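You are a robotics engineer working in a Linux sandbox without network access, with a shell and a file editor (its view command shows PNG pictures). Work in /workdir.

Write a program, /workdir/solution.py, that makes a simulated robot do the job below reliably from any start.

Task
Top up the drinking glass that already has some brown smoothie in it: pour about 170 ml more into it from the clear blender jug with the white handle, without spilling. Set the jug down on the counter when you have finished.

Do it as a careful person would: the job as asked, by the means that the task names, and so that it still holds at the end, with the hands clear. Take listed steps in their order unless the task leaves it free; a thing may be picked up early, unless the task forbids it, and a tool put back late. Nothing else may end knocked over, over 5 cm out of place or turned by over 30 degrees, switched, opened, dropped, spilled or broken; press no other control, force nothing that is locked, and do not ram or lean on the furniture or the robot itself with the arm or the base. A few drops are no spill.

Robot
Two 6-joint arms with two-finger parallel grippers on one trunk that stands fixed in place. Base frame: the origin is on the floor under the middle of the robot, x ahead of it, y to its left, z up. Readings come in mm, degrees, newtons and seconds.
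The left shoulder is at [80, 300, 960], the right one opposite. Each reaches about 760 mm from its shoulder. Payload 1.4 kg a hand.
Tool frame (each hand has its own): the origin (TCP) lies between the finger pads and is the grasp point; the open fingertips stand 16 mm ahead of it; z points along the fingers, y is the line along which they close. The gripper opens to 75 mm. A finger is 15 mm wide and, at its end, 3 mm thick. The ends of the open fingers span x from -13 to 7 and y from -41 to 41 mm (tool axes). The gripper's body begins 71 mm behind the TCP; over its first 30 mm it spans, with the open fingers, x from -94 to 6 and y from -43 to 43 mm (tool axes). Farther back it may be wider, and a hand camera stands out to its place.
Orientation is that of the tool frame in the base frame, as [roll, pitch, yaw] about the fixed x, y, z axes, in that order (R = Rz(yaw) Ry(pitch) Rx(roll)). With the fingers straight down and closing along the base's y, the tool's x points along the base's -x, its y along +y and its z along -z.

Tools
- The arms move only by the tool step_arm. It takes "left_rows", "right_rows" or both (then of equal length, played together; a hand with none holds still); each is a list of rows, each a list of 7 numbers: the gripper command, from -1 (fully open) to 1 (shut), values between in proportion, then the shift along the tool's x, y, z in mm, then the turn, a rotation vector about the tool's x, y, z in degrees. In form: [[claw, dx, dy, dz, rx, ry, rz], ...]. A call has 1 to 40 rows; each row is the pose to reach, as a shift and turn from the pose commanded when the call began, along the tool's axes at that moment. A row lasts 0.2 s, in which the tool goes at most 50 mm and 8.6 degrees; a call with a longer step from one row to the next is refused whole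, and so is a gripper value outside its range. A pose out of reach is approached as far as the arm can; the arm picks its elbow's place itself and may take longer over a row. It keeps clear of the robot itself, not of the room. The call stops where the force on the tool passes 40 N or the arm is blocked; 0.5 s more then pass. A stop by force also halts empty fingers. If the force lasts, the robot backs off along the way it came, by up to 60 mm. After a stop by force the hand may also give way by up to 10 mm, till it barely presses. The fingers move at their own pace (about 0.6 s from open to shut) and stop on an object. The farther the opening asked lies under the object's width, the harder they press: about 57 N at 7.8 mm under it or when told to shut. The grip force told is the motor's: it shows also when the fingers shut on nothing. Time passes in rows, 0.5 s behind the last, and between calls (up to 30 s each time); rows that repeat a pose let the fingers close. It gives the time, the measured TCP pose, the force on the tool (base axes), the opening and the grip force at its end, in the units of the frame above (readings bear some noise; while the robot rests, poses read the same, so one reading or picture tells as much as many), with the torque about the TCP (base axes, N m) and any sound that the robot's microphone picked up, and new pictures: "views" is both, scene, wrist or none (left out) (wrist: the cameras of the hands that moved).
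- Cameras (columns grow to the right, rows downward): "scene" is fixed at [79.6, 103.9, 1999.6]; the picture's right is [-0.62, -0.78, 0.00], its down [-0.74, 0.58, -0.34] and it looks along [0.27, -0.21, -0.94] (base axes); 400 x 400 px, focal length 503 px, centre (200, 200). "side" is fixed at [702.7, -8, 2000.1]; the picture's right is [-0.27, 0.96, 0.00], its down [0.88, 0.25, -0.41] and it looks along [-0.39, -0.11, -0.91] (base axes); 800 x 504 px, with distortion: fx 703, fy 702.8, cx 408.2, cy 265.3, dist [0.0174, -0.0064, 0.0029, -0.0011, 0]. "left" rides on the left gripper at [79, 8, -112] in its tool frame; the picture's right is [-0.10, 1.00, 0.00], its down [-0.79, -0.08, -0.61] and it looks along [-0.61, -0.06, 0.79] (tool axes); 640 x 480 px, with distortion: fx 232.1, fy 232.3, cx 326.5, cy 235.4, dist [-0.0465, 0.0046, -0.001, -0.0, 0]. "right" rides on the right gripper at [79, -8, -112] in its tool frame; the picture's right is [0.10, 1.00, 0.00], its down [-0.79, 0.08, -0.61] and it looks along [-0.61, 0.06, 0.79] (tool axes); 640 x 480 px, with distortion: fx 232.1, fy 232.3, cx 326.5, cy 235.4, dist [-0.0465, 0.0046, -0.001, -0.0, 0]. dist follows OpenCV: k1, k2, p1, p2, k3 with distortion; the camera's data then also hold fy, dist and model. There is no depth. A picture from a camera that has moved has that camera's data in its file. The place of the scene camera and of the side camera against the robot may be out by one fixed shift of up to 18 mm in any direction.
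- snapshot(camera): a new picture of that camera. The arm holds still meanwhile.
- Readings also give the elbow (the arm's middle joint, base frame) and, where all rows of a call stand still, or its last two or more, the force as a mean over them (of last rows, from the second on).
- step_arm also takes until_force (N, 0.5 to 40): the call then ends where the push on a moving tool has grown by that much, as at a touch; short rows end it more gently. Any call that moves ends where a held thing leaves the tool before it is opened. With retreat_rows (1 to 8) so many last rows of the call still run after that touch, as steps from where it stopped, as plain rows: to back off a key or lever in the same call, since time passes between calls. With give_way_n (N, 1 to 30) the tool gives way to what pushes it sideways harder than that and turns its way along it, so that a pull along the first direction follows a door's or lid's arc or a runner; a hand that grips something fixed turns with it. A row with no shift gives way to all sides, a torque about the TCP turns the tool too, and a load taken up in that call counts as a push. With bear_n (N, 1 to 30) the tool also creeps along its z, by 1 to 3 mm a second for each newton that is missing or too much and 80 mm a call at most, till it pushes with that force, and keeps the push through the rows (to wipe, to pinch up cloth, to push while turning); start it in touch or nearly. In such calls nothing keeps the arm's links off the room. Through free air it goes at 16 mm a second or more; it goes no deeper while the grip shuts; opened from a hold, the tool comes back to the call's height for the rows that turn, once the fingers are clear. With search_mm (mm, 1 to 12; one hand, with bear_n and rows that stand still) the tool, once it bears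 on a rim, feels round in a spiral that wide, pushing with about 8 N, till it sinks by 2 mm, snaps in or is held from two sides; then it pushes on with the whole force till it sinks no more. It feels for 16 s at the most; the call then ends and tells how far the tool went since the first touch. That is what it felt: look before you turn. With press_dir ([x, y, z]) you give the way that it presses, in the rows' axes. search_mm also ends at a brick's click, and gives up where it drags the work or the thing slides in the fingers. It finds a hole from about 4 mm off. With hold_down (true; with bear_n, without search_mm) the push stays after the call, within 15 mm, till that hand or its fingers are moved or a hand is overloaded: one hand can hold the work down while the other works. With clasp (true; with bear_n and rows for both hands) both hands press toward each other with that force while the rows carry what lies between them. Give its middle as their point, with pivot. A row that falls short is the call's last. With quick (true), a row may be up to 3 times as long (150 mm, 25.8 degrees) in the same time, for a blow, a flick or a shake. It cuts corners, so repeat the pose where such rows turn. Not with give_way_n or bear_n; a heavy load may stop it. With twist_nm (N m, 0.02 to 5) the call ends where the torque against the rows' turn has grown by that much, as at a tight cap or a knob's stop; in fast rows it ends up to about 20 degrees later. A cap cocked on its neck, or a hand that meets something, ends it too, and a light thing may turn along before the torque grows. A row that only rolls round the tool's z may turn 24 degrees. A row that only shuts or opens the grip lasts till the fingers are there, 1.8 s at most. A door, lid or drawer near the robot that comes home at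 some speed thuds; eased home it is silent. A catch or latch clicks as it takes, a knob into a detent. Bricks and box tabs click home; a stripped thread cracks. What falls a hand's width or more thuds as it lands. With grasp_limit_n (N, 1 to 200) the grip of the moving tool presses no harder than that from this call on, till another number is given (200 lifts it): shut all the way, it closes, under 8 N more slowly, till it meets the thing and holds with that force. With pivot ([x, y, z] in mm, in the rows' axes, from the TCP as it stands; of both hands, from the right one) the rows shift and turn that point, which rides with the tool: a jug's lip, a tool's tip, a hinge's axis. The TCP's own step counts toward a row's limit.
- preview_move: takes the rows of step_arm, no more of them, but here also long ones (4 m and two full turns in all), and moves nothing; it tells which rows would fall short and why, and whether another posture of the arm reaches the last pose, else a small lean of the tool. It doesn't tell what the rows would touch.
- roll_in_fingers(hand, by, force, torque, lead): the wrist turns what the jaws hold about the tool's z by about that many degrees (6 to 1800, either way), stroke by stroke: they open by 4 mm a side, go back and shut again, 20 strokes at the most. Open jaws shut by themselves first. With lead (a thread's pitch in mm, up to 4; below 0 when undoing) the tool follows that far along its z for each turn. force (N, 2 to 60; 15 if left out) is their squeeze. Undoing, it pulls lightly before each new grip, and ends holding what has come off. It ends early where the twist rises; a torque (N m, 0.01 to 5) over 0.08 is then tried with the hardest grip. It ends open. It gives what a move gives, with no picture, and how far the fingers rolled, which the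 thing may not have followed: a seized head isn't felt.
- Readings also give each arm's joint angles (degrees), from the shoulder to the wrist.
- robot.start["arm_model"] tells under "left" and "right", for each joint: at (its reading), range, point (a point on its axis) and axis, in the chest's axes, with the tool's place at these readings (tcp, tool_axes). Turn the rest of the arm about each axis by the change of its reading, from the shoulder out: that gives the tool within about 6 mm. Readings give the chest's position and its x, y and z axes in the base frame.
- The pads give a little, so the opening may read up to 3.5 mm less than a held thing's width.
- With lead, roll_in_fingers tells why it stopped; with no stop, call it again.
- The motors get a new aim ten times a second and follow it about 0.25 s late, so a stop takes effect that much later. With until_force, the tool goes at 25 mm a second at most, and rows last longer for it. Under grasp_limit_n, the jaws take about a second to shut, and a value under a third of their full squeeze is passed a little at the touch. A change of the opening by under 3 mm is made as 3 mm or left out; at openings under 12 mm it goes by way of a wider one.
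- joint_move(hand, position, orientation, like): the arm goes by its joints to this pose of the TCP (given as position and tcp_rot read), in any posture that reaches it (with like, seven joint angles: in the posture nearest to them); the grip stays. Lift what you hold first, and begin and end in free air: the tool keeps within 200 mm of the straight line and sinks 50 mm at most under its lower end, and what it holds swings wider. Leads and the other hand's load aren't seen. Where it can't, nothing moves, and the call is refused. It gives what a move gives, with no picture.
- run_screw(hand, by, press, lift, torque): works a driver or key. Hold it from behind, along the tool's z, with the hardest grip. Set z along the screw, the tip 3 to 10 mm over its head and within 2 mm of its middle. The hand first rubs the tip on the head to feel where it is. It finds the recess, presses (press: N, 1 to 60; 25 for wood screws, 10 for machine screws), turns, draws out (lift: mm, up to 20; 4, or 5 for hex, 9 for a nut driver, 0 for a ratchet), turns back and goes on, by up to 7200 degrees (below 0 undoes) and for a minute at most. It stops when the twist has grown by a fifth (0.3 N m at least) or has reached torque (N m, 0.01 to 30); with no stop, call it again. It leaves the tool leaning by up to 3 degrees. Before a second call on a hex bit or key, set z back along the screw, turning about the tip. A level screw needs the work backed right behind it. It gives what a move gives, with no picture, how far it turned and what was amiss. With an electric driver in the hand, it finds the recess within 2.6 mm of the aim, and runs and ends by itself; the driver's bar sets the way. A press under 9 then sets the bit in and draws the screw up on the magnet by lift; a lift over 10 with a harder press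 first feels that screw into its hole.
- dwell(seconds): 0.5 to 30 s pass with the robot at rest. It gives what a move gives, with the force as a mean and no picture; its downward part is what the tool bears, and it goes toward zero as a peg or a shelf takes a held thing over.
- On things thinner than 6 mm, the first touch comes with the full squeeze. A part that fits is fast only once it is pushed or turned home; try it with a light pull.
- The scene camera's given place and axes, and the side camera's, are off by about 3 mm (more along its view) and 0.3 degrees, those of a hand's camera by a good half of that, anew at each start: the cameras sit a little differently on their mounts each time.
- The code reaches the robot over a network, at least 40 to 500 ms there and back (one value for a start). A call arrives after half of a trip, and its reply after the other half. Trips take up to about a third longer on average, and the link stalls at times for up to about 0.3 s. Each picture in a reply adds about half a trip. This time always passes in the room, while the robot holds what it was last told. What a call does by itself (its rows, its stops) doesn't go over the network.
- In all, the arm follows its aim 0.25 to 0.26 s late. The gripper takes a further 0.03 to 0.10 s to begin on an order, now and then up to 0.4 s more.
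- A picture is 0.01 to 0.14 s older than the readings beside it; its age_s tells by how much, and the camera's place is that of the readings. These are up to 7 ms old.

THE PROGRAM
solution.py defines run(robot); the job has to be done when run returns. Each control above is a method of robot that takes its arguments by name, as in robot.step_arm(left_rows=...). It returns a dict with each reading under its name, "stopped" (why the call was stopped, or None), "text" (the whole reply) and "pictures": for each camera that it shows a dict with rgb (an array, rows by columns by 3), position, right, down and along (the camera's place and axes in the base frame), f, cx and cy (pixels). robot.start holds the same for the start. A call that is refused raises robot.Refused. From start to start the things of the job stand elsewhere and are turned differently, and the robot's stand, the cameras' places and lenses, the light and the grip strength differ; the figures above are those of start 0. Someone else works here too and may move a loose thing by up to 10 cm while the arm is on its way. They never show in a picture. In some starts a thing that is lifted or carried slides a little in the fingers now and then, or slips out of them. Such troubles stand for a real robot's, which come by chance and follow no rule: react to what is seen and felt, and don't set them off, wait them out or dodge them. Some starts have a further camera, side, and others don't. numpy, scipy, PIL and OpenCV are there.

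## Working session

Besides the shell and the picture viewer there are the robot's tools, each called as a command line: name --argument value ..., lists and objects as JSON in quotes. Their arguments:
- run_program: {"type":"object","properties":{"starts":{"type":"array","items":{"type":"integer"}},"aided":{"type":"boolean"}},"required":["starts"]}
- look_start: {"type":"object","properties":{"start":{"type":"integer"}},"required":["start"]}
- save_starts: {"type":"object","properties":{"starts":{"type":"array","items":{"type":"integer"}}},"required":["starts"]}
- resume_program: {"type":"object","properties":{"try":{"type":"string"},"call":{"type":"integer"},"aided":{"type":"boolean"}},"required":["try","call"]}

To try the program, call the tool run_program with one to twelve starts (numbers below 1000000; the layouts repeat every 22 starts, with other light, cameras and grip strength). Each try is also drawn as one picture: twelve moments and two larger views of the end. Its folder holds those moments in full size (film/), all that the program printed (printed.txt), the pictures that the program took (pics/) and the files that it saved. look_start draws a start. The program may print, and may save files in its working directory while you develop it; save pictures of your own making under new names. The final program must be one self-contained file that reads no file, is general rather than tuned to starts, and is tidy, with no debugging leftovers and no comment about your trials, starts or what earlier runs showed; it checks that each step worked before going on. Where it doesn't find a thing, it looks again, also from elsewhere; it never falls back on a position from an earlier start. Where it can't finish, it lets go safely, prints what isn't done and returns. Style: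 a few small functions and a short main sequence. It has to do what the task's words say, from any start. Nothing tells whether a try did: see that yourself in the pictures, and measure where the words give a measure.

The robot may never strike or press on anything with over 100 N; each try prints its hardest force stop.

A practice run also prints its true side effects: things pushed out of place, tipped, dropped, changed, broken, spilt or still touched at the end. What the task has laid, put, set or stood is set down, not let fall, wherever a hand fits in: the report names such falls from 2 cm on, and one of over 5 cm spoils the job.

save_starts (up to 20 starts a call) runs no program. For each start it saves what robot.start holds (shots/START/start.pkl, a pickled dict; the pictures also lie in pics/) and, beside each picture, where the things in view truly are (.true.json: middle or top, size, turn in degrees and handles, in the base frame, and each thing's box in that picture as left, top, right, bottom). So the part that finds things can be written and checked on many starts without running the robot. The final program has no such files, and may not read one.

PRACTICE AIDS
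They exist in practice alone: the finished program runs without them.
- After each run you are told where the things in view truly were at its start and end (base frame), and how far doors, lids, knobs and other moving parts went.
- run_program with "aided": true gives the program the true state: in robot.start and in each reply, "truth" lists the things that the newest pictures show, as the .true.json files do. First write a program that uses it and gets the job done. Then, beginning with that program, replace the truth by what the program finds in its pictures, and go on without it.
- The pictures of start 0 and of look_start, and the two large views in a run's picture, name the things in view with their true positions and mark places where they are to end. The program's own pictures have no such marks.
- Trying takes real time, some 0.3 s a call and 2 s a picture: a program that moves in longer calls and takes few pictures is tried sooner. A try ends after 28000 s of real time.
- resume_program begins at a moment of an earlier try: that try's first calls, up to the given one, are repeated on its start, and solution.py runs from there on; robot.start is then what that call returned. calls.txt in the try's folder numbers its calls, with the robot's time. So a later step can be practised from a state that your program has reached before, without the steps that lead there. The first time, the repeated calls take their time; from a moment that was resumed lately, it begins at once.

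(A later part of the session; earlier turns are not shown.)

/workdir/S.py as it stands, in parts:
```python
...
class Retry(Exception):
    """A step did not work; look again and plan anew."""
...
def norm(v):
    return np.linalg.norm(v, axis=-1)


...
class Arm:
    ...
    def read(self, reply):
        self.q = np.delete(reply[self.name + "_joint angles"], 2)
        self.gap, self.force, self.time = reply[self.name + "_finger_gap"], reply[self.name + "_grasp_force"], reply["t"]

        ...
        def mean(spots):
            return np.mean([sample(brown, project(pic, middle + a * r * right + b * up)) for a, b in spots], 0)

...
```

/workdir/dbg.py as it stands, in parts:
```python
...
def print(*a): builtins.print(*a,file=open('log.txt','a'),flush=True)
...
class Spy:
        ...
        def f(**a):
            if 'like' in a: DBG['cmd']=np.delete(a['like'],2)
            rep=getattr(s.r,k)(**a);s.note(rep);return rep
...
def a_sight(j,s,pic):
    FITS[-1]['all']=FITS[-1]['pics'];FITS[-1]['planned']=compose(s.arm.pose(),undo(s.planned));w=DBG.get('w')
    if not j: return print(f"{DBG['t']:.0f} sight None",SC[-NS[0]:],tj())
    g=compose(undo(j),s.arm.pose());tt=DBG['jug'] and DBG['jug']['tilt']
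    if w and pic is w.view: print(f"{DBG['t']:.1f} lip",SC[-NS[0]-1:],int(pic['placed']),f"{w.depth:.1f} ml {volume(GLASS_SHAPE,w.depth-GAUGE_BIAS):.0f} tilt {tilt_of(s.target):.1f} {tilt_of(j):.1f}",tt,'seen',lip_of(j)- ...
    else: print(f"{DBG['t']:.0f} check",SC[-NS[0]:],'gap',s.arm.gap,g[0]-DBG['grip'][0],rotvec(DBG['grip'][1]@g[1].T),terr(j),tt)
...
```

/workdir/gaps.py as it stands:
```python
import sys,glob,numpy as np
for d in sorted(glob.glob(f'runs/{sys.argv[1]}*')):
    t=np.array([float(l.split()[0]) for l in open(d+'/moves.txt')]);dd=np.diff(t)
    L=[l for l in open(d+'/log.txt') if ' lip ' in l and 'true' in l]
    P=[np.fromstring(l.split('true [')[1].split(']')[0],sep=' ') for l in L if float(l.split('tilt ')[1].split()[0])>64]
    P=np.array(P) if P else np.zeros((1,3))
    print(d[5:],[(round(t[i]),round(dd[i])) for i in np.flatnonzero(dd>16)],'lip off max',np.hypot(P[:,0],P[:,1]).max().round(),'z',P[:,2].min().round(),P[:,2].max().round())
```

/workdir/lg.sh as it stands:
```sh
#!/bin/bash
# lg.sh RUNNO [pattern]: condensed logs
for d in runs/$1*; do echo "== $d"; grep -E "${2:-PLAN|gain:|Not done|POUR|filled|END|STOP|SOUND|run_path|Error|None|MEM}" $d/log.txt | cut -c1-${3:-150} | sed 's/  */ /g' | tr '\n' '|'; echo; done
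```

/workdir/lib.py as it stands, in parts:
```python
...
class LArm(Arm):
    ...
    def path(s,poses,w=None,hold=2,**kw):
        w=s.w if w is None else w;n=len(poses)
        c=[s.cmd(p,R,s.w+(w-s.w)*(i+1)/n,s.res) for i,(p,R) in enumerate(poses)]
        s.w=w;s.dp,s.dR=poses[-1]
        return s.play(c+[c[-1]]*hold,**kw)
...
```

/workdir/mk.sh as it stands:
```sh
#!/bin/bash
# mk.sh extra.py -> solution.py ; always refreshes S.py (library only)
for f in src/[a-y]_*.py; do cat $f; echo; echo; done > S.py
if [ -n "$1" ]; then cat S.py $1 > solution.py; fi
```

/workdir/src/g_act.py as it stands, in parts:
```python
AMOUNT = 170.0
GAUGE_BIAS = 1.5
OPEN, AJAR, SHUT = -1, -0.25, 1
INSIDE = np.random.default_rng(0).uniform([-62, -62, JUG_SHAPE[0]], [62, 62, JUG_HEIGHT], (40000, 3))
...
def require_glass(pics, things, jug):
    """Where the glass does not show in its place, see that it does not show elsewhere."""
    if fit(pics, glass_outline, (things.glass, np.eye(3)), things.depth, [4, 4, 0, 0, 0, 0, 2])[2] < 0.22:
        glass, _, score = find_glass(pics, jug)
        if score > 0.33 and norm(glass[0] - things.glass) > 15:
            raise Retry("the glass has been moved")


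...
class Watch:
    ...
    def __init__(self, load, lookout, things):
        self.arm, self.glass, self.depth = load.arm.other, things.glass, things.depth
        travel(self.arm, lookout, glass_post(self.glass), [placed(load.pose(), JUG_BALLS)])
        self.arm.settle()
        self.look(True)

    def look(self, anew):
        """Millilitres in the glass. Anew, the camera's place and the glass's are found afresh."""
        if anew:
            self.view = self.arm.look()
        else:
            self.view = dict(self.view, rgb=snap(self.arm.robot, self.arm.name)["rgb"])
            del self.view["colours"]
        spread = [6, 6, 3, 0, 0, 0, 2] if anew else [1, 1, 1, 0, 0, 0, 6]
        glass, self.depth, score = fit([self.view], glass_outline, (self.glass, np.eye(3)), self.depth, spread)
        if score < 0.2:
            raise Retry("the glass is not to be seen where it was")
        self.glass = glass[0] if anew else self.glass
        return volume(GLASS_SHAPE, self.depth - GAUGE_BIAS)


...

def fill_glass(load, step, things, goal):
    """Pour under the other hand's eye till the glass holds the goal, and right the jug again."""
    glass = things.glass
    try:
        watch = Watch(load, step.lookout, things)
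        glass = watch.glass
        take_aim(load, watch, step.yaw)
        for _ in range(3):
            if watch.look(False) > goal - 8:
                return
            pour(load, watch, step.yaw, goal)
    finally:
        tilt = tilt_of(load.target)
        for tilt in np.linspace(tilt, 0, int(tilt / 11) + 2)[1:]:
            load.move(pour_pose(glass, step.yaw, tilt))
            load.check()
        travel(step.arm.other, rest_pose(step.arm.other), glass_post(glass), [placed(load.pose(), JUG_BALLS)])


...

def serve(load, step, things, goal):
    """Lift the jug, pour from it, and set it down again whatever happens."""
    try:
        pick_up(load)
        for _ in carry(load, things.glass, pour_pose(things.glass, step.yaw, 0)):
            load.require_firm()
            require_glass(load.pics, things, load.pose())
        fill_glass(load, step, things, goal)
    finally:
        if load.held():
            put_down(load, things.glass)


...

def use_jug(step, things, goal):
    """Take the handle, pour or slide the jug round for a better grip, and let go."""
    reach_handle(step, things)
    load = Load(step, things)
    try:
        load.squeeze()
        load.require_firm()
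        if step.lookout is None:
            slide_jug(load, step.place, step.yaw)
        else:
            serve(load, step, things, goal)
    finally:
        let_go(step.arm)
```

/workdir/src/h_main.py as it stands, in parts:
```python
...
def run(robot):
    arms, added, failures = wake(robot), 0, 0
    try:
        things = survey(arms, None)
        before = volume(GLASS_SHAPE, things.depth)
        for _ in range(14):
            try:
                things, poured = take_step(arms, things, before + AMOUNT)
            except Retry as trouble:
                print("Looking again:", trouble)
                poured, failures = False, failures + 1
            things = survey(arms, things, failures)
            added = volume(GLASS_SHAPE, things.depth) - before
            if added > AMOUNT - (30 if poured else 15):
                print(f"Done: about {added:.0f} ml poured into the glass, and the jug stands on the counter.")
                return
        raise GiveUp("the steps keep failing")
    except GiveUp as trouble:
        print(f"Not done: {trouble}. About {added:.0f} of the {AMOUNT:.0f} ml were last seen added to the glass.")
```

```bash
cd /workdir; cat > amt.py <<'E'
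import sys,glob,re,numpy as np
np.set_printoptions(precision=1,suppress=True,linewidth=200)
A=[]
for d in sorted(sum([glob.glob(f'runs/{a}*') for a in sys.argv[1:]],[])):
    s=open(d+'/log.txt').read();m=re.search(r'POUR brim \S+ have (\d+) goal (\d+)',s);f=re.search(r'filled \S+ ml (\d+)',s);e=re.search(r'glass \+(\d+) jug -(\d+)',s)
    if not(m and f and e) or '039_start5' in d or d[5:8]=='041' and int(e[1])>190: continue
    ml=[int(x) for x in re.findall(r' ml (\d+) tilt',s)]
    A.append([ml[0],int(m[1]),int(m[2]),int(f[1]),int(e[1]),int(e[2])]);
    if len(sys.argv)<3: print(d[5:],A[-1],ml[-6:])
A=np.array(A,float);first,have,goal,filled,g,j=A.T;print(len(A),A.mean(0),A.std(0))
for n,x in dict(own=filled-have,own_first=filled-first,survey=filled-goal+170,const=filled-100,glass=g).items(): print(n,'vs jug',(x-j).mean().round(1),(x-j).std().round(1),'vs glass',(x-g).mean().round(1),(x-g).std().round(1))
print('overshoot',(filled-goal).mean(),(filled-goal).std())
E
python amt.py 039 040 041 042; python amt.py 042 | head -6
```

```text
23 [102.2 101.6 276.8 278.8 178.2 172. ] [2.2 2.6 1.9 4.5 7.3 8.2]
own vs jug 5.2 5.7 vs glass -1.0 4.9
own_first vs jug 4.6 6.1 vs glass -1.6 5.4
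survey vs jug -0.0 6.9 vs glass -6.2 5.7
const vs jug 6.8 6.9 vs glass 0.6 5.8
glass vs jug 6.2 4.9 vs glass 0.0 0.0
overshoot 2.0 4.3837645128756435
042_start222 [99, 99, 274, 277, 187, 180] [109, 120, 145, 171, 198, 212]
042_start225 [103, 103, 278, 282, 178, 167] [114, 136, 159, 185, 204, 222]
042_start230 [102, 97, 278, 285, 197, 196] [115, 140, 167, 199, 224, 238]
042_start233 [102, 101, 277, 283, 182, 186] [112, 131, 163, 179, 201, 238]
042_start234 [101, 100, 276, 277, 175, 162] [140, 166, 185, 212, 231, 240]
042_start241 [102, 102, 277, 270, 165, 161] [136, 151, 168, 191, 204, 229]
```

```bash
cd /workdir; python - <<'E'
def sub(f,a,b,n=1):
    s=open(f).read();assert a in s,(f,a);open(f,'w').write(s.replace(a,b))
g='src/g_act.py'
sub(g,'GAUGE_BIAS = 1.5\n','')
sub(g,'self.depth - GAUGE_BIAS','self.depth')
sub(g,'''def fill_glass(load, step, things, goal):
    """Pour under the other hand's eye till the glass holds the goal, and right the jug again."""''','''def fill_glass(load, step, things, wanted):
    """Pour so many millilitres under the other hand's eye, and right the jug again."""''')
sub(g,'''        glass = watch.glass
        take_aim''','''        glass, goal = watch.glass, watch.look(False) + wanted
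        take_aim''')
sub(g,'def serve(load, step, things, goal)','def serve(load, step, things, wanted)')
sub(g,'fill_glass(load, step, things, goal)','fill_glass(load, step, things, wanted)')
sub(g,'def use_jug(step, things, goal)','def use_jug(step, things, wanted)')
sub(g,'serve(load, step, things, goal)','serve(load, step, things, wanted)')
sub(g,'''    """Where the glass does not show in its place, see that it does not show elsewhere."""''','''    """Where the glass does not show in its place but elsewhere, note that place and break off."""''')
sub(g,'''            raise Retry("the glass has been moved")''','''            things.glass[:] = glass[0]
            raise Retry("the glass has been moved")''')
h='src/h_main.py'
sub(h,'things, goal)','things, wanted)')
sub(h,'before + AMOUNT','AMOUNT - added')
s=open('dbg.py').read().replace('-GAUGE_BIAS','');open('dbg.py','w').write(s)
E
./mk.sh dbg.py; python -c "import solution"; grep -n "goal" src/g_act.py src/h_main.py | cut -c1-130
```

```text
src/g_act.py:121:        arm.trim = arm.trim + gain * np.clip(arm.goal - arm.q, -1.5, 1.5)
src/g_act.py:234:def pour(load, watch, yaw, goal):
src/g_act.py:235:    """Tilt on, keeping a gentle stream, till the glass is about to hold the goal; then stop the stream."""
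src/g_act.py:237:    total, limit = load.content + amount, brim_tilt(load.content + amount - goal) + 6
src/g_act.py:238:    while amount + 0.9 * rate < goal - 3:
src/g_act.py:239:        if goal - amount > 20 + 3 * rate:
src/g_act.py:241:        tilt += np.clip(0.07 * (np.clip((goal - amount) / 5, 7, 18) - rate), -3, 1.2)
src/g_act.py:257:        glass, goal = watch.glass, watch.look(False) + wanted
src/g_act.py:260:            if watch.look(False) > goal - 8:
src/g_act.py:262:            pour(load, watch, step.yaw, goal)
```

run_program --starts '[1101,2207,3308,4409,5512,6617,7718,8819,9920,11011,12116,13206]' --aided true

```text
start 1101: the program ran to its end; ended at 176 s after 299 calls; force stops 0; side effects: none; picture: runs/043_start1101/film.png
truly, at the start (base frame, mm): blender jug middle [455.0, -89.0, 1063.0], turned -155.0 degrees; patterned glass middle [515.0, 88.0, 997.0], turned -16.0 degrees; top left drawer middle [574.0, 395.0, 813.0], slid to 0.0 (shut 0.0, open 475.0); blender speed dial middle [597.0, 550.0, 993.0], turned to 0.0 degrees (shut 0.0, open 135.0); spinach leaf middle [643.0, -463.0, 960.0], turned -101.0 degrees; spinach leaf middle [656.0, -586.0, 958.0], turned -124.0 degrees
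truly, at the end (base frame, mm): blender jug middle [427.0, -62.0, 1063.0], turned -96.0 degrees; patterned glass middle [515.0, 88.0, 997.0], turned -16.0 degrees; pulse button middle [603.0, 490.0, 986.0], slid to -0.0 (shut 0.0, open 4.0); kitchen light dimmer knob middle [50.0, 682.0, 1243.0], turned to 270.0 degrees (shut 0.0, open 270.0)
truly, parts that move: top left drawer slides from 0 (shut) to 475 (open) mm: 0 at the start, 0 to 0 on the way, 0 at the end; blender speed dial turns from 0 (shut) to 135 (open) degrees: 0 at the start, 0 to 0 on the way, 0 at the end; kitchen light dimmer knob turns from 0 (shut) to 270 (open) degrees: 270 at the start, 270 to 270 on the way, 270 at the end; pulse button slides from 0 (shut) to 4 (open) mm: -0 at the start, -0 to -0 on the way, -0 at the end; drive coupling turns from 0 (shut) to 360 (open) degrees: 0 at the start, 0 to 0 on the way, 0 at the end

start 2207: the program ran to its end; ended at 203 s after 286 calls; force stops 0; side effects: none; picture: runs/043_start2207/film.png
truly, at the start (base frame, mm): blender jug middle [583.0, -163.0, 1063.0], turned 55.0 degrees; patterned glass middle [698.0, 181.0, 997.0], turned 56.0 degrees; top left drawer middle [624.0, 445.0, 813.0], slid to 0.0 (shut 0.0, open 475.0); pulse button middle [653.0, 540.0, 986.0], slid to -0.0 (shut 0.0, open 4.0)
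truly, at the end (base frame, mm): blender jug middle [575.0, -170.0, 1063.0], turned 35.0 degrees; patterned glass middle [698.0, 181.0, 997.0], turned 56.0 degrees
truly, parts that move: top left drawer slides from 0 (shut) to 475 (open) mm: 0 at the start, 0 to 0 on the way, 0 at the end; pulse button slides from 0 (shut) to 4 (open) mm: -0 at the start, -0 to -0 on the way, -0 at the end

start 3308: the program ran to its end; ended at 197 s after 290 calls; force stops 0; side effects: none; picture: runs/043_start3308/film.png
truly, at the start (base frame, mm): blender jug middle [572.0, -111.0, 1063.0], turned 115.0 degrees; patterned glass middle [646.0, 198.0, 997.0], turned 170.0 degrees; top left drawer middle [674.0, 445.0, 813.0], slid to 0.0 (shut 0.0, open 475.0); right counter cupboard door middle [477.0, -379.0, 530.0], turned to 0.0 degrees (shut 0.0, open 108.0)
truly, at the end (base frame, mm): blender jug middle [568.0, -114.0, 1063.0], turned 48.0 degrees; patterned glass middle [646.0, 198.0, 997.0], turned 170.0 degrees
truly, parts that move: top left drawer slides from 0 (shut) to 475 (open) mm: 0 at the start, 0 to 0 on the way, 0 at the end; right counter cupboard door turns from 0 (shut) to 108 (open) degrees: 0 at the start, 0 to 0 on the way, 0 at the end

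start 4409: the program ran to its end; ended at 248 s after 304 calls; force stops 0; side effects: none; picture: runs/043_start4409/film.png
truly, at the start (base frame, mm): blender jug middle [499.0, -82.0, 1063.0], turned -173.0 degrees; patterned glass middle [642.0, 155.0, 997.0], turned -49.0 degrees; top left drawer middle [574.0, 495.0, 813.0], slid to 0.0 (shut 0.0, open 475.0); spinach leaf middle [643.0, -363.0, 960.0], turned -101.0 degrees; spinach leaf middle [656.0, -486.0, 958.0], turned -124.0 degrees; pulse button middle [603.0, 590.0, 986.0], slid to -0.0 (shut 0.0, open 4.0); dish cloth middle [465.0, -828.0, 941.0], its own corners [[350.0, -784.0, 941.0], [351.0, -785.0, 943.0], [569.0, -769.0, 943.0], [569.0, -767.0, 941.0]], 52% lying open
truly, at the end (base frame, mm): blender jug middle [502.0, -77.0, 1063.0], turned -146.0 degrees; patterned glass middle [642.0, 155.0, 997.0], turned -49.0 degrees; spinach leaf middle [643.0, -363.0, 960.0], turned -101.0 degrees
truly, parts that move: top left drawer slides from 0 (shut) to 475 (open) mm: 0 at the start, 0 to 0 on the way, 0 at the end; pulse button slides from 0 (shut) to 4 (open) mm: -0 at the start, -0 to -0 on the way, -0 at the end; blender speed dial turns from 0 (shut) to 135 (open) degrees: 0 at the start, 0 to 0 on the way, 0 at the end; drive coupling turns from 0 (shut) to 360 (open) degrees: 0 at the start, 0 to 0 on the way, 0 at the end

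start 5512: the program ran to its end; ended at 230 s after 247 calls; force stops 0; side effects: none; picture: runs/043_start5512/film.png
truly, at the start (base frame, mm): blender jug middle [615.0, -85.0, 1063.0], turned 15.0 degrees; patterned glass middle [547.0, 169.0, 997.0], turned 123.0 degrees; top left drawer middle [624.0, 445.0, 813.0], slid to 0.0 (shut 0.0, open 475.0); pulse button middle [653.0, 540.0, 986.0], slid to -0.0 (shut 0.0, open 4.0)
truly, at the end (base frame, mm): blender jug middle [618.0, -82.0, 1063.0], turned 16.0 degrees; patterned glass middle [547.0, 169.0, 997.0], turned 123.0 degrees
truly, parts that move: top left drawer slides from 0 (shut) to 475 (open) mm: 0 at the start, 0 to 0 on the way, 0 at the end; pulse button slides from 0 (shut) to 4 (open) mm: -0 at the start, -0 to -0 on the way, -0 at the end

start 6617: the program ran to its end; ended at 184 s after 216 calls; force stops 0; side effects: none; picture: runs/043_start6617/film.png
truly, at the start (base frame, mm): blender jug middle [554.0, -248.0, 1063.0], turned 96.0 degrees; patterned glass middle [562.0, 20.0, 997.0], turned 63.0 degrees; top left drawer middle [674.0, 395.0, 813.0], slid to 0.0 (shut 0.0, open 475.0); right counter cupboard door middle [477.0, -429.0, 530.0], turned to 0.0 degrees (shut 0.0, open 108.0); second left drawer middle [674.0, 395.0, 662.0], slid to 0.0 (shut 0.0, open 475.0)
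truly, at the end (base frame, mm): blender jug middle [555.0, -247.0, 1063.0], turned 96.0 degrees; patterned glass middle [562.0, 20.0, 997.0], turned 63.0 degrees
truly, parts that move: top left drawer slides from 0 (shut) to 475 (open) mm: 0 at the start, 0 to 0 on the way, 0 at the end; right counter cupboard door turns from 0 (shut) to 108 (open) degrees: 0 at the start, 0 to 0 on the way, 0 at the end; second left drawer slides from 0 (shut) to 475 (open) mm: 0 at the start, 0 to 0 on the way, 0 at the end

start 7718: the program ran to its end; ended at 139 s after 271 calls; force stops 0; side effects: none; picture: runs/043_start7718/film.png
truly, at the start (base frame, mm): blender jug middle [492.0, -135.0, 1063.0], turned 74.0 degrees; patterned glass middle [646.0, 254.0, 997.0], turned 111.0 degrees; top left drawer middle [624.0, 495.0, 813.0], slid to 0.0 (shut 0.0, open 475.0)
truly, at the end (base frame, mm): blender jug middle [487.0, -127.0, 1063.0], turned 72.0 degrees; patterned glass middle [646.0, 254.0, 997.0], turned 111.0 degrees
truly, parts that move: top left drawer slides from 0 (shut) to 475 (open) mm: 0 at the start, 0 to 0 on the way, 0 at the end

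start 8819: the program ran to its end; ended at 191 s after 311 calls; force stops 0; side effects: none; picture: runs/043_start8819/film.png
truly, at the start (base frame, mm): blender jug middle [550.0, -117.0, 1063.0], turned 7.0 degrees; patterned glass middle [524.0, 96.0, 997.0], turned -57.0 degrees; pulse button middle [603.0, 490.0, 986.0], slid to -0.0 (shut 0.0, open 4.0); top left drawer middle [574.0, 395.0, 813.0], slid to 0.0 (shut 0.0, open 475.0); blender speed dial middle [597.0, 550.0, 993.0], turned to 0.0 degrees (shut 0.0, open 135.0); spinach leaf middle [643.0, -463.0, 960.0], turned -101.0 degrees; spinach leaf middle [656.0, -586.0, 958.0], turned -124.0 degrees; blender base middle [697.0, 525.0, 1005.0], turned -90.0 degrees
truly, at the end (base frame, mm): blender jug middle [538.0, -122.0, 1063.0], turned 7.0 degrees; patterned glass middle [524.0, 96.0, 997.0], turned -57.0 degrees
truly, parts that move: pulse button slides from 0 (shut) to 4 (open) mm: -0 at the start, -0 to -0 on the way, -0 at the end; top left drawer slides from 0 (shut) to 475 (open) mm: 0 at the start, 0 to 0 on the way, 0 at the end; blender speed dial turns from 0 (shut) to 135 (open) degrees: 0 at the start, 0 to 0 on the way, 0 at the end

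start 9920: the program ran to its end; ended at 130 s after 166 calls; force stops 0; side effects: jug tipped; spilled 424 ml or g; something was spilt; picture: runs/043_start9920/film.png
truly, at the start (base frame, mm): blender jug middle [484.0, -109.0, 1063.0], turned 4.0 degrees; patterned glass middle [556.0, 262.0, 997.0], turned -114.0 degrees; top left drawer middle [574.0, 495.0, 813.0], slid to 0.0 (shut 0.0, open 475.0); pulse button middle [603.0, 590.0, 986.0], slid to -0.0 (shut 0.0, open 4.0); spinach leaf middle [643.0, -363.0, 960.0], turned -101.0 degrees; spinach leaf middle [656.0, -486.0, 958.0], turned -124.0 degrees; dish cloth middle [465.0, -828.0, 941.0], its own corners [[350.0, -784.0, 941.0], [351.0, -785.0, 943.0], [569.0, -769.0, 943.0], [569.0, -767.0, 941.0]], 52% lying open
truly, at the end (base frame, mm): blender jug middle [348.0, -73.0, 983.0], turned -12.0 degrees; patterned glass middle [556.0, 262.0, 997.0], turned -114.0 degrees; spinach leaf middle [643.0, -363.0, 960.0], turned -101.0 degrees
truly, parts that move: top left drawer slides from 0 (shut) to 475 (open) mm: 0 at the start, 0 to 0 on the way, 0 at the end; pulse button slides from 0 (shut) to 4 (open) mm: -0 at the start, -0 to -0 on the way, -0 at the end; kitchen light dimmer knob turns from 0 (shut) to 270 (open) degrees: 270 at the start, 270 to 270 on the way, 270 at the end; blender speed dial turns from 0 (shut) to 135 (open) degrees: 0 at the start, 0 to 0 on the way, 0 at the end

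start 11011: the program ran to its end; ended at 155 s after 284 calls; force stops 0; side effects: none; picture: runs/043_start11011/film.png
truly, at the start (base frame, mm): blender jug middle [435.0, -259.0, 1063.0], turned -4.0 degrees; patterned glass middle [638.0, 80.0, 997.0], turned -23.0 degrees; pulse button middle [603.0, 490.0, 986.0], slid to -0.0 (shut 0.0, open 4.0); top left drawer middle [574.0, 395.0, 813.0], slid to 0.0 (shut 0.0, open 475.0); blender speed dial middle [597.0, 550.0, 993.0], turned to 0.0 degrees (shut 0.0, open 135.0); spinach leaf middle [643.0, -463.0, 960.0], turned -101.0 degrees; spinach leaf middle [656.0, -586.0, 958.0], turned -124.0 degrees; blender base middle [697.0, 525.0, 1005.0], turned -90.0 degrees
truly, at the end (base frame, mm): blender jug middle [432.0, -255.0, 1063.0], turned -6.0 degrees; patterned glass middle [638.0, 80.0, 997.0], turned -23.0 degrees; pulse button middle [603.0, 490.0, 986.0], slid to -0.0 (shut 0.0, open 4.0)
truly, parts that move: pulse button slides from 0 (shut) to 4 (open) mm: -0 at the start, -0 to -0 on the way, -0 at the end; top left drawer slides from 0 (shut) to 475 (open) mm: 0 at the start, 0 to 0 on the way, 0 at the end; blender speed dial turns from 0 (shut) to 135 (open) degrees: 0 at the start, 0 to 0 on the way, 0 at the end

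start 12116: the program ran to its end; ended at 162 s after 299 calls; force stops 0; side effects: none; picture: runs/043_start12116/film.png
truly, at the start (base frame, mm): blender jug middle [511.0, -63.0, 1063.0], turned -2.0 degrees; patterned glass middle [672.0, 222.0, 997.0], turned 171.0 degrees; top left drawer middle [624.0, 495.0, 813.0], slid to 0.0 (shut 0.0, open 475.0)
truly, at the end (base frame, mm): blender jug middle [523.0, -58.0, 1063.0], turned -1.0 degrees; patterned glass middle [672.0, 222.0, 997.0], turned 171.0 degrees
truly, parts that move: top left drawer slides from 0 (shut) to 475 (open) mm: 0 at the start, 0 to 0 on the way, 0 at the end

start 13206: the program ran to its end; ended at 296 s after 560 calls; force stops 0; side effects: none; picture: runs/043_start13206/film.png
truly, at the start (base frame, mm): blender jug middle [499.0, -85.0, 1063.0], turned -112.0 degrees; patterned glass middle [467.0, 123.0, 997.0], turned -110.0 degrees; top left drawer middle [574.0, 495.0, 813.0], slid to 0.0 (shut 0.0, open 475.0); pulse button middle [603.0, 590.0, 986.0], slid to -0.0 (shut 0.0, open 4.0); spinach leaf middle [643.0, -363.0, 960.0], turned -101.0 degrees; spinach leaf middle [656.0, -486.0, 958.0], turned -124.0 degrees; dish cloth middle [465.0, -828.0, 941.0], its own corners [[350.0, -784.0, 941.0], [351.0, -785.0, 943.0], [569.0, -769.0, 943.0], [569.0, -767.0, 941.0]], 52% lying open
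truly, at the end (base frame, mm): blender jug middle [426.0, -66.0, 1063.0], turned -82.0 degrees; patterned glass middle [467.0, 123.0, 997.0], turned -110.0 degrees; pulse button middle [603.0, 590.0, 986.0], slid to -0.0 (shut 0.0, open 4.0); blender speed dial middle [597.0, 650.0, 993.0], turned to 0.0 degrees (shut 0.0, open 135.0); kitchen light dimmer knob middle [50.0, 782.0, 1243.0], turned to 270.0 degrees (shut 0.0, open 270.0)
truly, parts that move: top left drawer slides from 0 (shut) to 475 (open) mm: 0 at the start, 0 to 0 on the way, 0 at the end; pulse button slides from 0 (shut) to 4 (open) mm: -0 at the start, -0 to -0 on the way, -0 at the end; blender speed dial turns from 0 (shut) to 135 (open) degrees: 0 at the start, 0 to 0 on the way, 0 at the end; kitchen light dimmer knob turns from 0 (shut) to 270 (open) degrees: 270 at the start, 270 to 270 on the way, 270 at the end
```

```bash
cd /workdir; ./lg.sh 043 "PLAN|gain:|Not done|END|STOP|SOUND|Error|None" 70; python gaps.py 043; cut -c1-150 runs/043_start9920/log.txt | sed 's/  */ /g' | head -40
```

```text
== runs/043_start1101
PLAN L- p25 s-10 turn -95 (4.94) [0. 0.]|PLAN R- p10 s0 POUR 0 (2.91) |END 174.8 glass +165 jug -166|
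== runs/043_start11011
PLAN L+ p10 s0 POUR 20 (2.69) |END 154.0 glass +157 jug -160|
== runs/043_start12116
PLAN L+ p10 s0 POUR 40 (3.03) |Looking again: the handle does not sit firmly in the fingers|PLAN L+ p10 s0 POUR 40 (3.05) |END 161.1 glass +164 jug -161|
== runs/043_start13206
PLAN R- p10 s0 POUR 10 (3.46) |Looking again: the jug has shifted over the glass|PLAN R- p10 s0 POUR 10 (3.38) |Looking again: the handle does not sit firmly in the fingers|PLAN R- p10 s0 POUR 10 (2.94) |END 294.5 glass +167 jug -160|
== runs/043_start2207
PLAN R+ p10 s25 turn 36 (4.62) [0. 0.]|PLAN L+ p3 s0 POUR 40 (3.40) |END 201.1 glass +166 jug -158|
== runs/043_start3308
PLAN R+ p10 s25 turn 50 (4.22) [0. 0.]|PLAN L+ p10 s0 POUR 40 (2.98) |END 195.5 glass +162 jug -159|
== runs/043_start4409
PLAN L- p10 s-10 turn -146 (4.93) [0. 0.]|PLAN L- p10 s0 POUR -60 (3.10) |END 246.1 glass +168 jug -151|
== runs/043_start5512
PLAN L+ p10 s0 POUR 30 (3.07) |END 227.2 glass +165 jug -159|
== runs/043_start6617
PLAN R+ p10 s0 POUR 80 (2.00) |END 182.0 glass +163 jug -158|
== runs/043_start7718
PLAN L+ p3 s0 POUR 30 (3.12) |END 138.0 glass +176 jug -175|
== runs/043_start8819
PLAN L+ p10 s0 POUR 20 (3.02) |Looking again: the handle does not sit firmly in the fingers|PLAN L+ p10 s0 POUR 20 (3.01) |END 189.9 glass +164 jug -167|
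== runs/043_start9920
PLAN L+ p10 s0 POUR 40 (2.84) | STOPPED 40.2 stopped in row 5 (left hand): the arm was blocked; the |42 sight None [0.11, 0.12, 0.14] true yaw -31.0 tilt 19 [422.0, -86.0,|44 sight None [0.09, 0.1, 0.1] true yaw -28.0 tilt 18 [404.0, -51.0, 1|47 sight None [0.11, 0.11, 0.14] true yaw -31.0 tilt 9 [397.0, -5.0, 1|49 sight None [0.11, 0.08, 0.1] true yaw -32.0 tilt 9 [408.0, 24.0, 10|50 sight None [0.09, 0.08, 0.11] true yaw -36.0 tilt 9 [421.0, 42.0, 1|56 sight None [0.09, 0.1, 0.1] true yaw -32.0 tilt 10 [429.0, 55.0, 10|57 sight None [0.09, 0.08, 0.11] true yaw -32.0 tilt 10 [430.0, 55.0, |60 sight None [0.1, 0.07, 0.12] true yaw -33.0 tilt 11 [430.0, 54.0, 1|62 sight None [0.11, 0.1, 0.12] true yaw -30.0 tilt 18 [431.0, 35.0, 1|64 sight None [0.08, 0.12, 0.1] true yaw -25.0 tilt 21 [421.0, 14.0, 1|65 sight None [0.08, 0.1, 0.1] true yaw -22.0 tilt 27 [416.0, -8.0, 10|67 sight None [0.1, 0.12, 0.12] true yaw -19.0 tilt 36 [414.0, -30.0, |68 sight None [0.11, 0.12, 0.12] true yaw -17.0 tilt 46 [414.0, -54.0,|70 sight None [0.06, 0.08, 0.08] true yaw -20.0 tilt 57 [421.0, -77.0,|72 sight None [0.07, 0.1, 0.12] true yaw -22.0 tilt 73 [434.0, -94.0, |Looking again: the lip is not seen to come to rest over the glass|86 find 3 [0.15, 0.15, 0.15] 0.44 None true yaw -12.0 tilt 88 [348.0, |96 find 3 [0.15, 0.14, 0.14] 0.4 None true yaw -12.0 tilt 88 [348.0, -|104 find 3 [0.17, 0.14, 0.14] 0.39 None true yaw -12.0 tilt 88 [348.0,|112 find 3 [0.15, 0.14, 0.14] 0.44 None true yaw -12.0 tilt 88 [348.0,|121 find 3 [0.16, 0.15, 0.15] 0.4 None true yaw -12.0 tilt 88 [348.0, |130 find 3 [0.3, 0.28, 0.23] 0.38 None true yaw -12.0 tilt 88 [348.0, |Not done: the jug and the glass are not both seen standing on the coun|END 129.5 glass +0 jug -0|
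043_start1101 [] lip off max 14.0 z 141.0 144.0
043_start11011 [] lip off max 10.0 z 141.0 149.0
043_start12116 [] lip off max 9.0 z 133.0 148.0
043_start13206 [] lip off max 23.0 z 131.0 149.0
043_start2207 [] lip off max 10.0 z 135.0 145.0
043_start3308 [] lip off max 7.0 z 139.0 146.0
043_start4409 [] lip off max 11.0 z 145.0 149.0
043_start5512 [] lip off max 9.0 z 141.0 147.0
043_start6617 [] lip off max 10.0 z 143.0 147.0
043_start7718 [] lip off max 7.0 z 138.0 145.0
043_start8819 [] lip off max 7.0 z 143.0 150.0
043_start9920 [] lip off max 0.0 z 0.0 0.0
5 find 3 [0.38, 0.27, 0.23] 0.46 [ 517.1 -113. 4. ] 98.4 [566.4 253. ] 42.0 true yaw 4.0 tilt 0 [484.0, -109.0, 1063.0] [556. 262. 940.]
PLAN L+ p10 s0 POUR 40 (2.84) 
16 inspect [0.38, 0.38, 0.23, 0.23, 0.21, 0.42]
29 reach [0.51, 0.51, 0.5, 0.5, 0.5, 0.5] [ 515.5 -109.7 944.1] true yaw 4.0 tilt 0 [484.0, -109.0, 1063.0]
34 check [0.26, 0.26, 0.26] gap 16.7 [2.6 7. 6.4] [0.7 0.4 0.5] err [-6.3 2.4 -0.6] [-0.6 1.1 0. ] 3
36 check [0.26] gap 16.7 [3.6 7.2 8.8] [1.5 0.5 1.2] err [-5.4 1.5 -0.3] [-1. 0.8 0.7] 3
 STOPPED 40.2 stopped in row 5 (left hand): the arm was blocked; the commanded pose is now the measured one
40 check [0.12, 0.11, 0.11] gap 16.8 [ 4.1 11.6 11.5] [ 1.2 3. -4.5] err [26.7 -5.8 20.8] [-24.5 -9.8 41.1] 23
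42 sight None [0.11, 0.12, 0.14] true yaw -31.0 tilt 19 [422.0, -86.0, 1078.0]
44 sight None [0.09, 0.1, 0.1] true yaw -28.0 tilt 18 [404.0, -51.0, 1078.0]
45 check [0.12, 0.12, 0.13] gap 16.8 [ 5.6 10.5 12. ] [9. 3.7 1. ] err [ 6.8 84.2 22.4] [-9.9 -3.1 58.7] 15
47 sight None [0.11, 0.11, 0.14] true yaw -31.0 tilt 9 [397.0, -5.0, 1072.0]
49 sight None [0.11, 0.08, 0.1] true yaw -32.0 tilt 9 [408.0, 24.0, 1072.0]
50 sight None [0.09, 0.08, 0.11] true yaw -36.0 tilt 9 [421.0, 42.0, 1073.0]
56 sight None [0.09, 0.1, 0.1] true yaw -32.0 tilt 10 [429.0, 55.0, 1074.0]
57 sight None [0.09, 0.08, 0.11] true yaw -32.0 tilt 10 [430.0, 55.0, 1074.0]
60 sight None [0.1, 0.07, 0.12] true yaw -33.0 tilt 11 [430.0, 54.0, 1075.0]
62 sight None [0.11, 0.1, 0.12] true yaw -30.0 tilt 18 [431.0, 35.0, 1079.0]
64 sight None [0.08, 0.12, 0.1] true yaw -25.0 tilt 21 [421.0, 14.0, 1080.0]
65 sight None [0.08, 0.1, 0.1] true yaw -22.0 tilt 27 [416.0, -8.0, 1081.0]
67 sight None [0.1, 0.12, 0.12] true yaw -19.0 tilt 36 [414.0, -30.0, 1080.0]
68 sight None [0.11, 0.12, 0.12] true yaw -17.0 tilt 46 [414.0, -54.0, 1075.0]
70 sight None [0.06, 0.08, 0.08] true yaw -20.0 tilt 57 [421.0, -77.0, 1066.0]
72 sight None [0.07, 0.1, 0.12] true yaw -22.0 tilt 73 [434.0, -94.0, 1047.0]
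Looking again: the lip is not seen to come to rest over the glass
86 find 3 [0.15, 0.15, 0.15] 0.44 None true yaw -12.0 tilt 88 [348.0, -73.0, 983.0] [556. 262. 940.]
96 find 3 [0.15, 0.14, 0.14] 0.4 None true yaw -12.0 tilt 88 [348.0, -73.0, 983.0] [556. 262. 940.]
104 find 3 [0.17, 0.14, 0.14] 0.39 None true yaw -12.0 tilt 88 [348.0, -73.0, 983.0] [556. 262. 940.]
112 find 3 [0.15, 0.14, 0.14] 0.44 None true yaw -12.0 tilt 88 [348.0, -73.0, 983.0] [556. 262. 940.]
121 find 3 [0.16, 0.15, 0.15] 0.4 None true yaw -12.0 tilt 88 [348.0, -73.0, 983.0] [556. 262. 940.]
130 find 3 [0.3, 0.28, 0.23] 0.38 None true yaw -12.0 tilt 88 [348.0, -73.0, 983.0] [556. 262. 940.]
Not done: the jug and the glass are not both seen standing on the counter. About 0 of the 170 ml were last seen added to the glass.
END 129.5 glass +0 jug -0
MEM 199
```

View /workdir/runs/043_start9920/film.png

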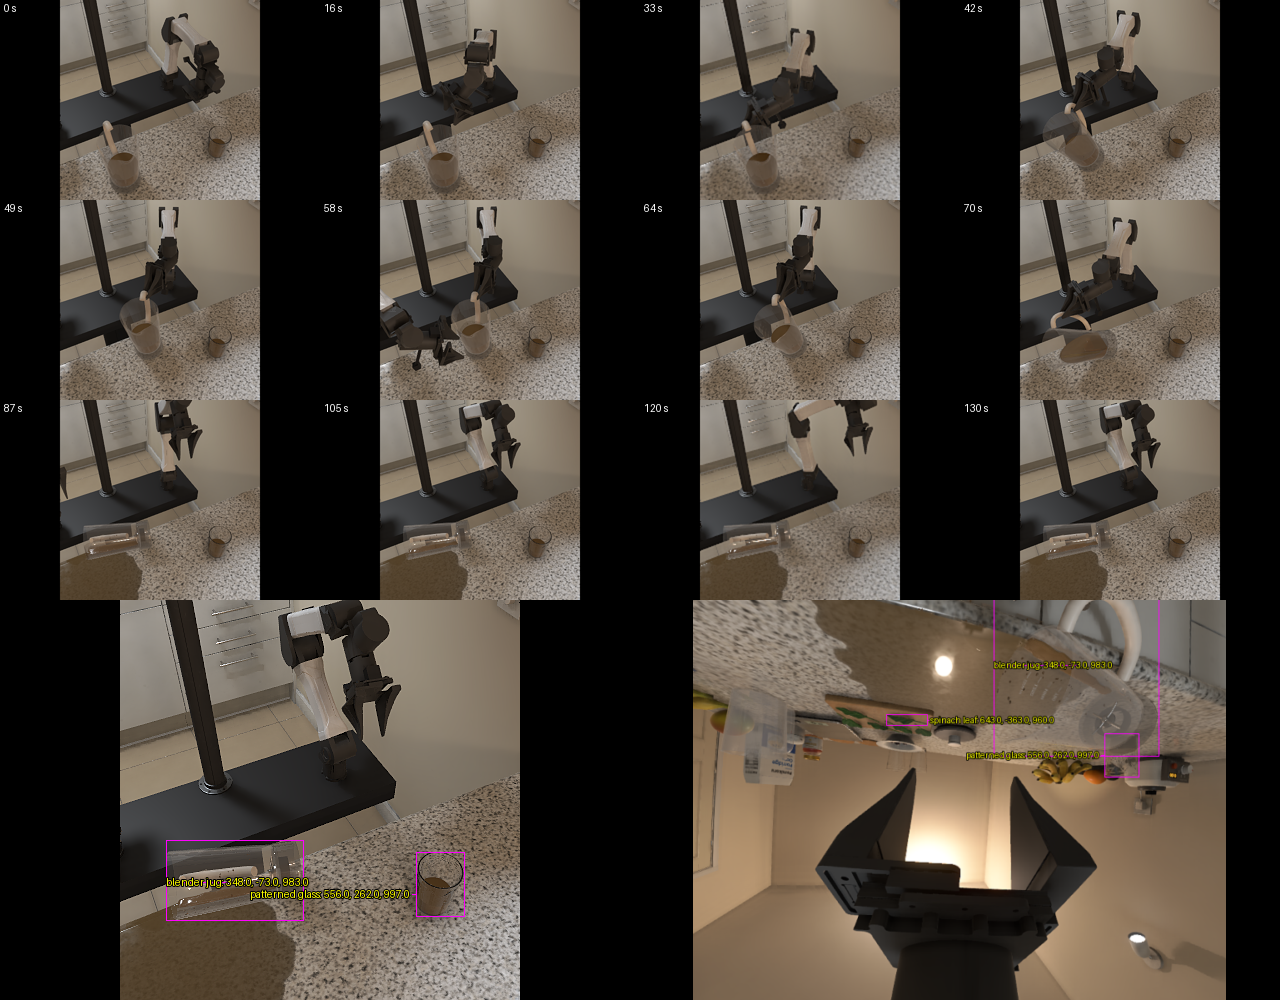

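```bash
cd /workdir; awk '$1>29 && $1<78 && $2=="l"' runs/043_start9920/moves.txt | sed -E 's/goal \[[^]]*\] q-goal \[[^]]*\]//; s/  */ /g' | cut -c1-150; cat ps.py; python ps.py 043
```

```text
29.1 l err [0.4 0.8 0.5] w 0.0 gap 47.0 0.1 
31.7 l err [ 0.5 -0.2 0.9] w 2.8 gap 17.6 50.1 inhand [ 8.7 -0.2 6.8] [-0.5 -3.4 -0.1] foot 1 tilt 2
32.5 l err [ 3.1 0.8 -0.2] w 5.7 gap 16.9 49.8 inhand [10.5 2.1 6.6] [-0.1 -1.9 0.4] foot 0 tilt 2
33.3 l err [ 2. -0.6 0.6] w 8.3 gap 16.8 50.8 inhand [9.8 0.9 7.9] [ 1.1 -1.1 0.6] foot 0 tilt 3
34.2 l err [ 3.3 -0.3 3. ] w 9.5 gap 16.7 50.1 inhand [10.1 2.2 8.2] [ 1.3 -0.7 0.5] foot 18 tilt 3
35.8 l err [ 5.2 -1. -1.2] w 9.5 gap 16.7 49.8 inhand [10.6 1.2 10. ] [ 2.5 -0.4 0.5] foot 17 tilt 3
37.2 l err [-0.2 -0.3 -1.4] w 9.5 gap 16.5 50.3 inhand [13. 1.9 8.9] [ 1.2 -0.5 1. ] foot 19 tilt 1
38.1 l err [ 6.3 0.9 35.5] w 9.5 gap 33.3 3.9 inhand [ 8.7 7.6 18.4] [20.2 30.9 -5.4] foot 1 tilt 27
42.0 l err [ 4.7 -4. 15. ] w 9.5 gap 16.8 49.9 inhand [ 5.8 14.7 17.7] [ 20.5 11.4 -52. ] foot 1 tilt 19
43.7 l err [ 1.4 -1.9 17.1] w 9.5 gap 16.8 50.1 inhand [ 6.2 14.5 18.2] [ 20.1 11.7 -53.5] foot 1 tilt 18
45.4 l err [ 1.3 -2.2 14. ] w 9.5 gap 16.8 50.0 inhand [ 5.7 12.8 16.6] [ 16.2 11.2 -57.8] foot 1 tilt 15
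47.1 l err [-4.1 -3.1 3.8] w 9.5 gap 16.8 49.4 inhand [ 5.8 13.1 16.4] [ 15.8 12.1 -58.5] foot -0 tilt 9
48.7 l err [-1.8 -0.5 4.4] w 9.5 gap 16.8 50.2 inhand [ 4.4 12.8 15.9] [ 15.3 13.3 -65.1] foot -1 tilt 9
50.3 l err [-2.1 -2.2 5.3] w 9.5 gap 16.7 50.4 inhand [ 2.5 13. 15. ] [ 14.3 15. -74.2] foot 0 tilt 9
55.5 l err [3.3 3.8 7.2] w 9.5 gap 16.7 50.3 inhand [ 3.3 11.4 14.7] [ 15.1 16.5 -72.4] foot 0 tilt 10
57.3 l err [2.8 2. 7.5] w 9.5 gap 16.7 49.8 inhand [ 3. 9.1 15.1] [ 15.1 16.4 -71.7] foot 0 tilt 10
61.9 l err [19.3 6. 30.9] w 9.5 gap 16.7 50.6 inhand [ 2.5 8.6 15.8] [ 19.6 16. -69.8] foot 0 tilt 18
63.5 l err [17. 4.3 32.4] w 9.5 gap 16.7 49.6 inhand [ 2.4 8.8 16.2] [ 23. 15.5 -60.3] foot 1 tilt 21
65.0 l err [14.3 1.8 33.6] w 9.5 gap 16.7 50.4 inhand [ 2.7 9.4 16.3] [ 30.2 15.7 -52.7] foot 1 tilt 27
66.6 l err [ 7.7 -2.4 30.2] w 9.5 gap 16.8 50.3 inhand [ 4.2 11. 15.5] [ 39.6 15.5 -44.2] foot 3 tilt 36
68.2 l err [-2.8 -6.3 23.5] w 9.5 gap 16.8 49.6 inhand [ 5. 12.4 14.5] [ 48.6 16.6 -37.8] foot 3 tilt 46
69.8 l err [-9.1 -5.2 16. ] w 9.5 gap 16.8 49.6 inhand [ 6.3 16. 12.8] [ 58.4 19.6 -38.6] foot 3 tilt 57
71.5 l err [-10.4 -7. 1. ] w 9.5 gap 16.8 50.4 inhand [ 4.6 18.6 10.7] [ 69.9 32. -47.4] foot 3 tilt 73
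73.0 l err [-4.2 -3.8 2.6] w 9.5 gap 16.8 49.9 inhand [ 4.4 17.7 10.5] [ 71.6 34.3 -47.2] foot 2 tilt 76
73.8 l err [-1.5 -2.9 2.3] w 9.5 gap 16.7 50.2 inhand [ 4.3 18.3 11.2] [ 74.6 36.2 -47.7] foot 2 tilt 79
74.6 l err [-2.5 -3.2 1.9] w 7.6 gap 16.7 49.8 inhand [ 3.7 17.2 11.2] [ 76.1 36.9 -48. ] foot 3 tilt 81
75.5 l err [-1.8 -2.6 1.9] w 5.2 gap 16.7 49.8 inhand [ 4.1 17.9 10.6] [ 76.2 36.9 -48. ] foot 3 tilt 81
76.3 l err [-2.7 -2.2 -0.1] w 2.8 gap 16.7 49.7 inhand [ 3. 17.7 11.3] [ 76.2 37.5 -47.4] foot 3 tilt 82
77.1 l err [-2.9 -2.3 -1.7] w 0.0 gap 16.7 50.0 inhand [ 4.2 16.6 11.2] [ 76.1 37.3 -47.2] foot 3 tilt 82
import sys,glob,re,numpy as np
for d in sorted(sum([glob.glob(f'runs/{a}*') for a in sys.argv[1:]],[])):
    prev=None;print('==',d)
    for l in open(d+'/moves.txt'):
        m=re.search(r'^([\d.]+) (\w).* w ([\d.]+) gap ([\d.]+) ([\d.]+) inhand \[(.*?)\] \[(.*?)\] foot (-?\d+)',l)
        if not m:
            continue
        t,w,gap,f=[float(m[i]) for i in (1,3,4,5)];p=np.array(m[6].split(),float);r=np.array(m[7].split(),float)
        if prev and t-prev[0]<14 and w>3.5 and (np.linalg.norm(r-prev[4])>7 or abs(gap-prev[1])>1.2 or f<40):
            print(f'  {t} {m[2]} gap {prev[1]}->{gap} F {f} foot {prev[5]}->{m[8]} dp {np.round(p-prev[3])} dr {np.round(r-prev[4])}')
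        prev=(t,gap,f,p,r,m[8])
== runs/043_start1101
  77.5 r gap 17.6->16.3 F 49.7 foot 21->20 dp [2. 1. 3.] dr [-1. -2.  1.]
== runs/043_start11011
== runs/043_start12116
  31.5 l gap 17.0->21.9 F 52.9 foot -0->5 dp [-0. 10.  9.] dr [ 8. 16. -5.]
  33.1 l gap 21.9->18.4 F 57.2 foot 5->35 dp [ 2.  1. -2.] dr [ 1. -8. -1.]
== runs/043_start13206
  163.8 r gap 16.2->16.7 F 50.0 foot 22->3 dp [-6. -3.  7.] dr [-11.   3.  18.]
== runs/043_start2207
== runs/043_start3308
== runs/043_start4409
== runs/043_start5512
== runs/043_start6617
== runs/043_start7718
== runs/043_start8819
  34.4 l gap 17.0->14.9 F 60.5 foot 1->1 dp [ 2. -1.  1.] dr [ 12.   6. -14.]
== runs/043_start9920
  38.1 l gap 16.5->33.3 F 3.9 foot 19->1 dp [-4.  6.  9.] dr [19. 31. -6.]
  42.0 l gap 33.3->16.8 F 49.9 foot 1->1 dp [-3.  7. -1.] dr [  0. -20. -47.]
  50.3 l gap 16.8->16.7 F 50.4 foot -1->0 dp [-2.  0. -1.] dr [-1.  2. -9.]
  63.5 l gap 16.7->16.7 F 49.6 foot 0->1 dp [-0.  0.  0.] dr [ 3. -0. 10.]
  65.0 l gap 16.7->16.7 F 50.4 foot 1->1 dp [0. 1. 0.] dr [7. 0. 8.]
  66.6 l gap 16.7->16.8 F 50.3 foot 1->3 dp [ 2.  2. -1.] dr [ 9. -0.  8.]
  68.2 l gap 16.8->16.8 F 49.6 foot 3->3 dp [ 1.  1. -1.] dr [9. 1. 6.]
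  69.8 l gap 16.8->16.8 F 49.6 foot 3->3 dp [ 1.  4. -2.] dr [10.  3. -1.]
  71.5 l gap 16.8->16.8 F 50.4 foot 3->3 dp [-2.  3. -2.] dr [12. 12. -9.]
```

```bash
cd /workdir; cat > ps2.py <<'E'
import sys,glob,re,numpy as np,os
n=0
for d in sorted(sum([glob.glob(f'runs/{a}*') for a in sys.argv[1:]],[])):
    if not os.path.exists(d+'/moves.txt'): continue
    prev=None;t0=None;out=[];last=-99;n+=1
    for l in open(d+'/moves.txt'):
        m=re.search(r'^([\d.]+) (\w).*err \[(.*?)\] w ([\d.]+) gap ([\d.]+) ([\d.]+) inhand \[(.*?)\] \[(.*?)\] foot (-?\d+) tilt (\d+)',l)
        if not m: continue
        t,w,gap,f=[float(m[i]) for i in (1,4,5,6)];p=np.array(m[7].split(),float);r=np.array(m[8].split(),float)
        if w>5 and (not prev or prev[6]<=5): t0=t
        if prev and t-prev[0]<14 and w>3.5 and (np.linalg.norm(r-prev[4])>6 or f<40) and t-last>15:
            out.append(f'{t} (+{t-(t0 or t):.0f}) w {w} gap {prev[1]}->{gap} F {f} foot {prev[5]}->{m[9]} tilt {prev[7]}->{m[10]} dp {np.round(p-prev[3])} dr {np.round(r-prev[4])} ez {m[3].split()[2]}');last=t
        prev=(t,gap,f,p,r,m[9],w,m[10])
    for o in out[:3]: print(d[5:],o.replace('  ',' '))
print(n)
E
python ps2.py 03 04
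```

```text
038_start12 27.8 (+2) w 9.6 gap 19.3->19.6 F 54.1 foot 1->1 tilt 4->13 dp [ 0. -1. 2.] dr [10. 4. 0.] ez -0.9
038_start12 66.1 (+2) w 9.6 gap 19.3->19.3 F 53.6 foot 1->3 tilt 4->11 dp [ 3. -1. 1.] dr [8. 3. 1.] ez -2.1
038_start12 107.4 (+2) w 9.5 gap 19.1->19.3 F 53.4 foot -0->1 tilt 5->14 dp [ 2. -4. 1.] dr [ 9. 6. -1.] ez 0.8
038_start8 68.2 (+2) w 9.8 gap 18.7->18.7 F 55.6 foot 0->7 tilt 2->10 dp [ 3. -2. -1.] dr [ 8. 4. -1.] ez 7.1
039_start8 79.4 (+9) w 9.8 gap 16.7->27.5 F 1.7 foot 25->0 tilt 2->19 dp [-1. 3. -2.] dr [10. 21. -1.] ez 22.5
039_start9 71.0 (+2) w 9.0 gap 16.7->16.1 F 60.6 foot 1->9 tilt 3->9 dp [ 2. 1. -0.] dr [-6. 2. 3.] ez -1.1
040_start0 34.5 (+6) w 9.7 gap 16.6->16.6 F 57.3 foot 18->8 tilt 1->7 dp [1. 7. 9.] dr [ 6. 0. -6.] ez -0.3
041_start230 63.8 (+15) w 9.6 gap 16.6->31.0 F 3.3 foot 22->1 tilt 1->22 dp [-2. 7. 5.] dr [13. 28. -3.] ez 31.7
043_start12116 31.5 (+2) w 9.3 gap 17.0->21.9 F 52.9 foot -0->5 tilt 1->12 dp [-0. 10. 9.] dr [ 8. 16. -5.] ez 23.
043_start13206 163.8 (+7) w 8.6 gap 16.2->16.7 F 50.0 foot 22->3 tilt 4->14 dp [-6. -3. 7.] dr [-11.  3. 18.] ez 7.
043_start8819 34.4 (+2) w 8.9 gap 17.0->14.9 F 60.5 foot 1->1 tilt 5->16 dp [ 2. -1. 1.] dr [ 12.  6. -14.] ez 6.2
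043_start9920 38.1 (+6) w 9.5 gap 16.5->33.3 F 3.9 foot 19->1 tilt 1->27 dp [-4. 6. 9.] dr [19. 31. -6.] ez 35.5
043_start9920 63.5 (+31) w 9.5 gap 16.7->16.7 F 49.6 foot 0->1 tilt 18->21 dp [-0. 0. 0.] dr [ 3. -0. 10.] ez 32.4
70
```

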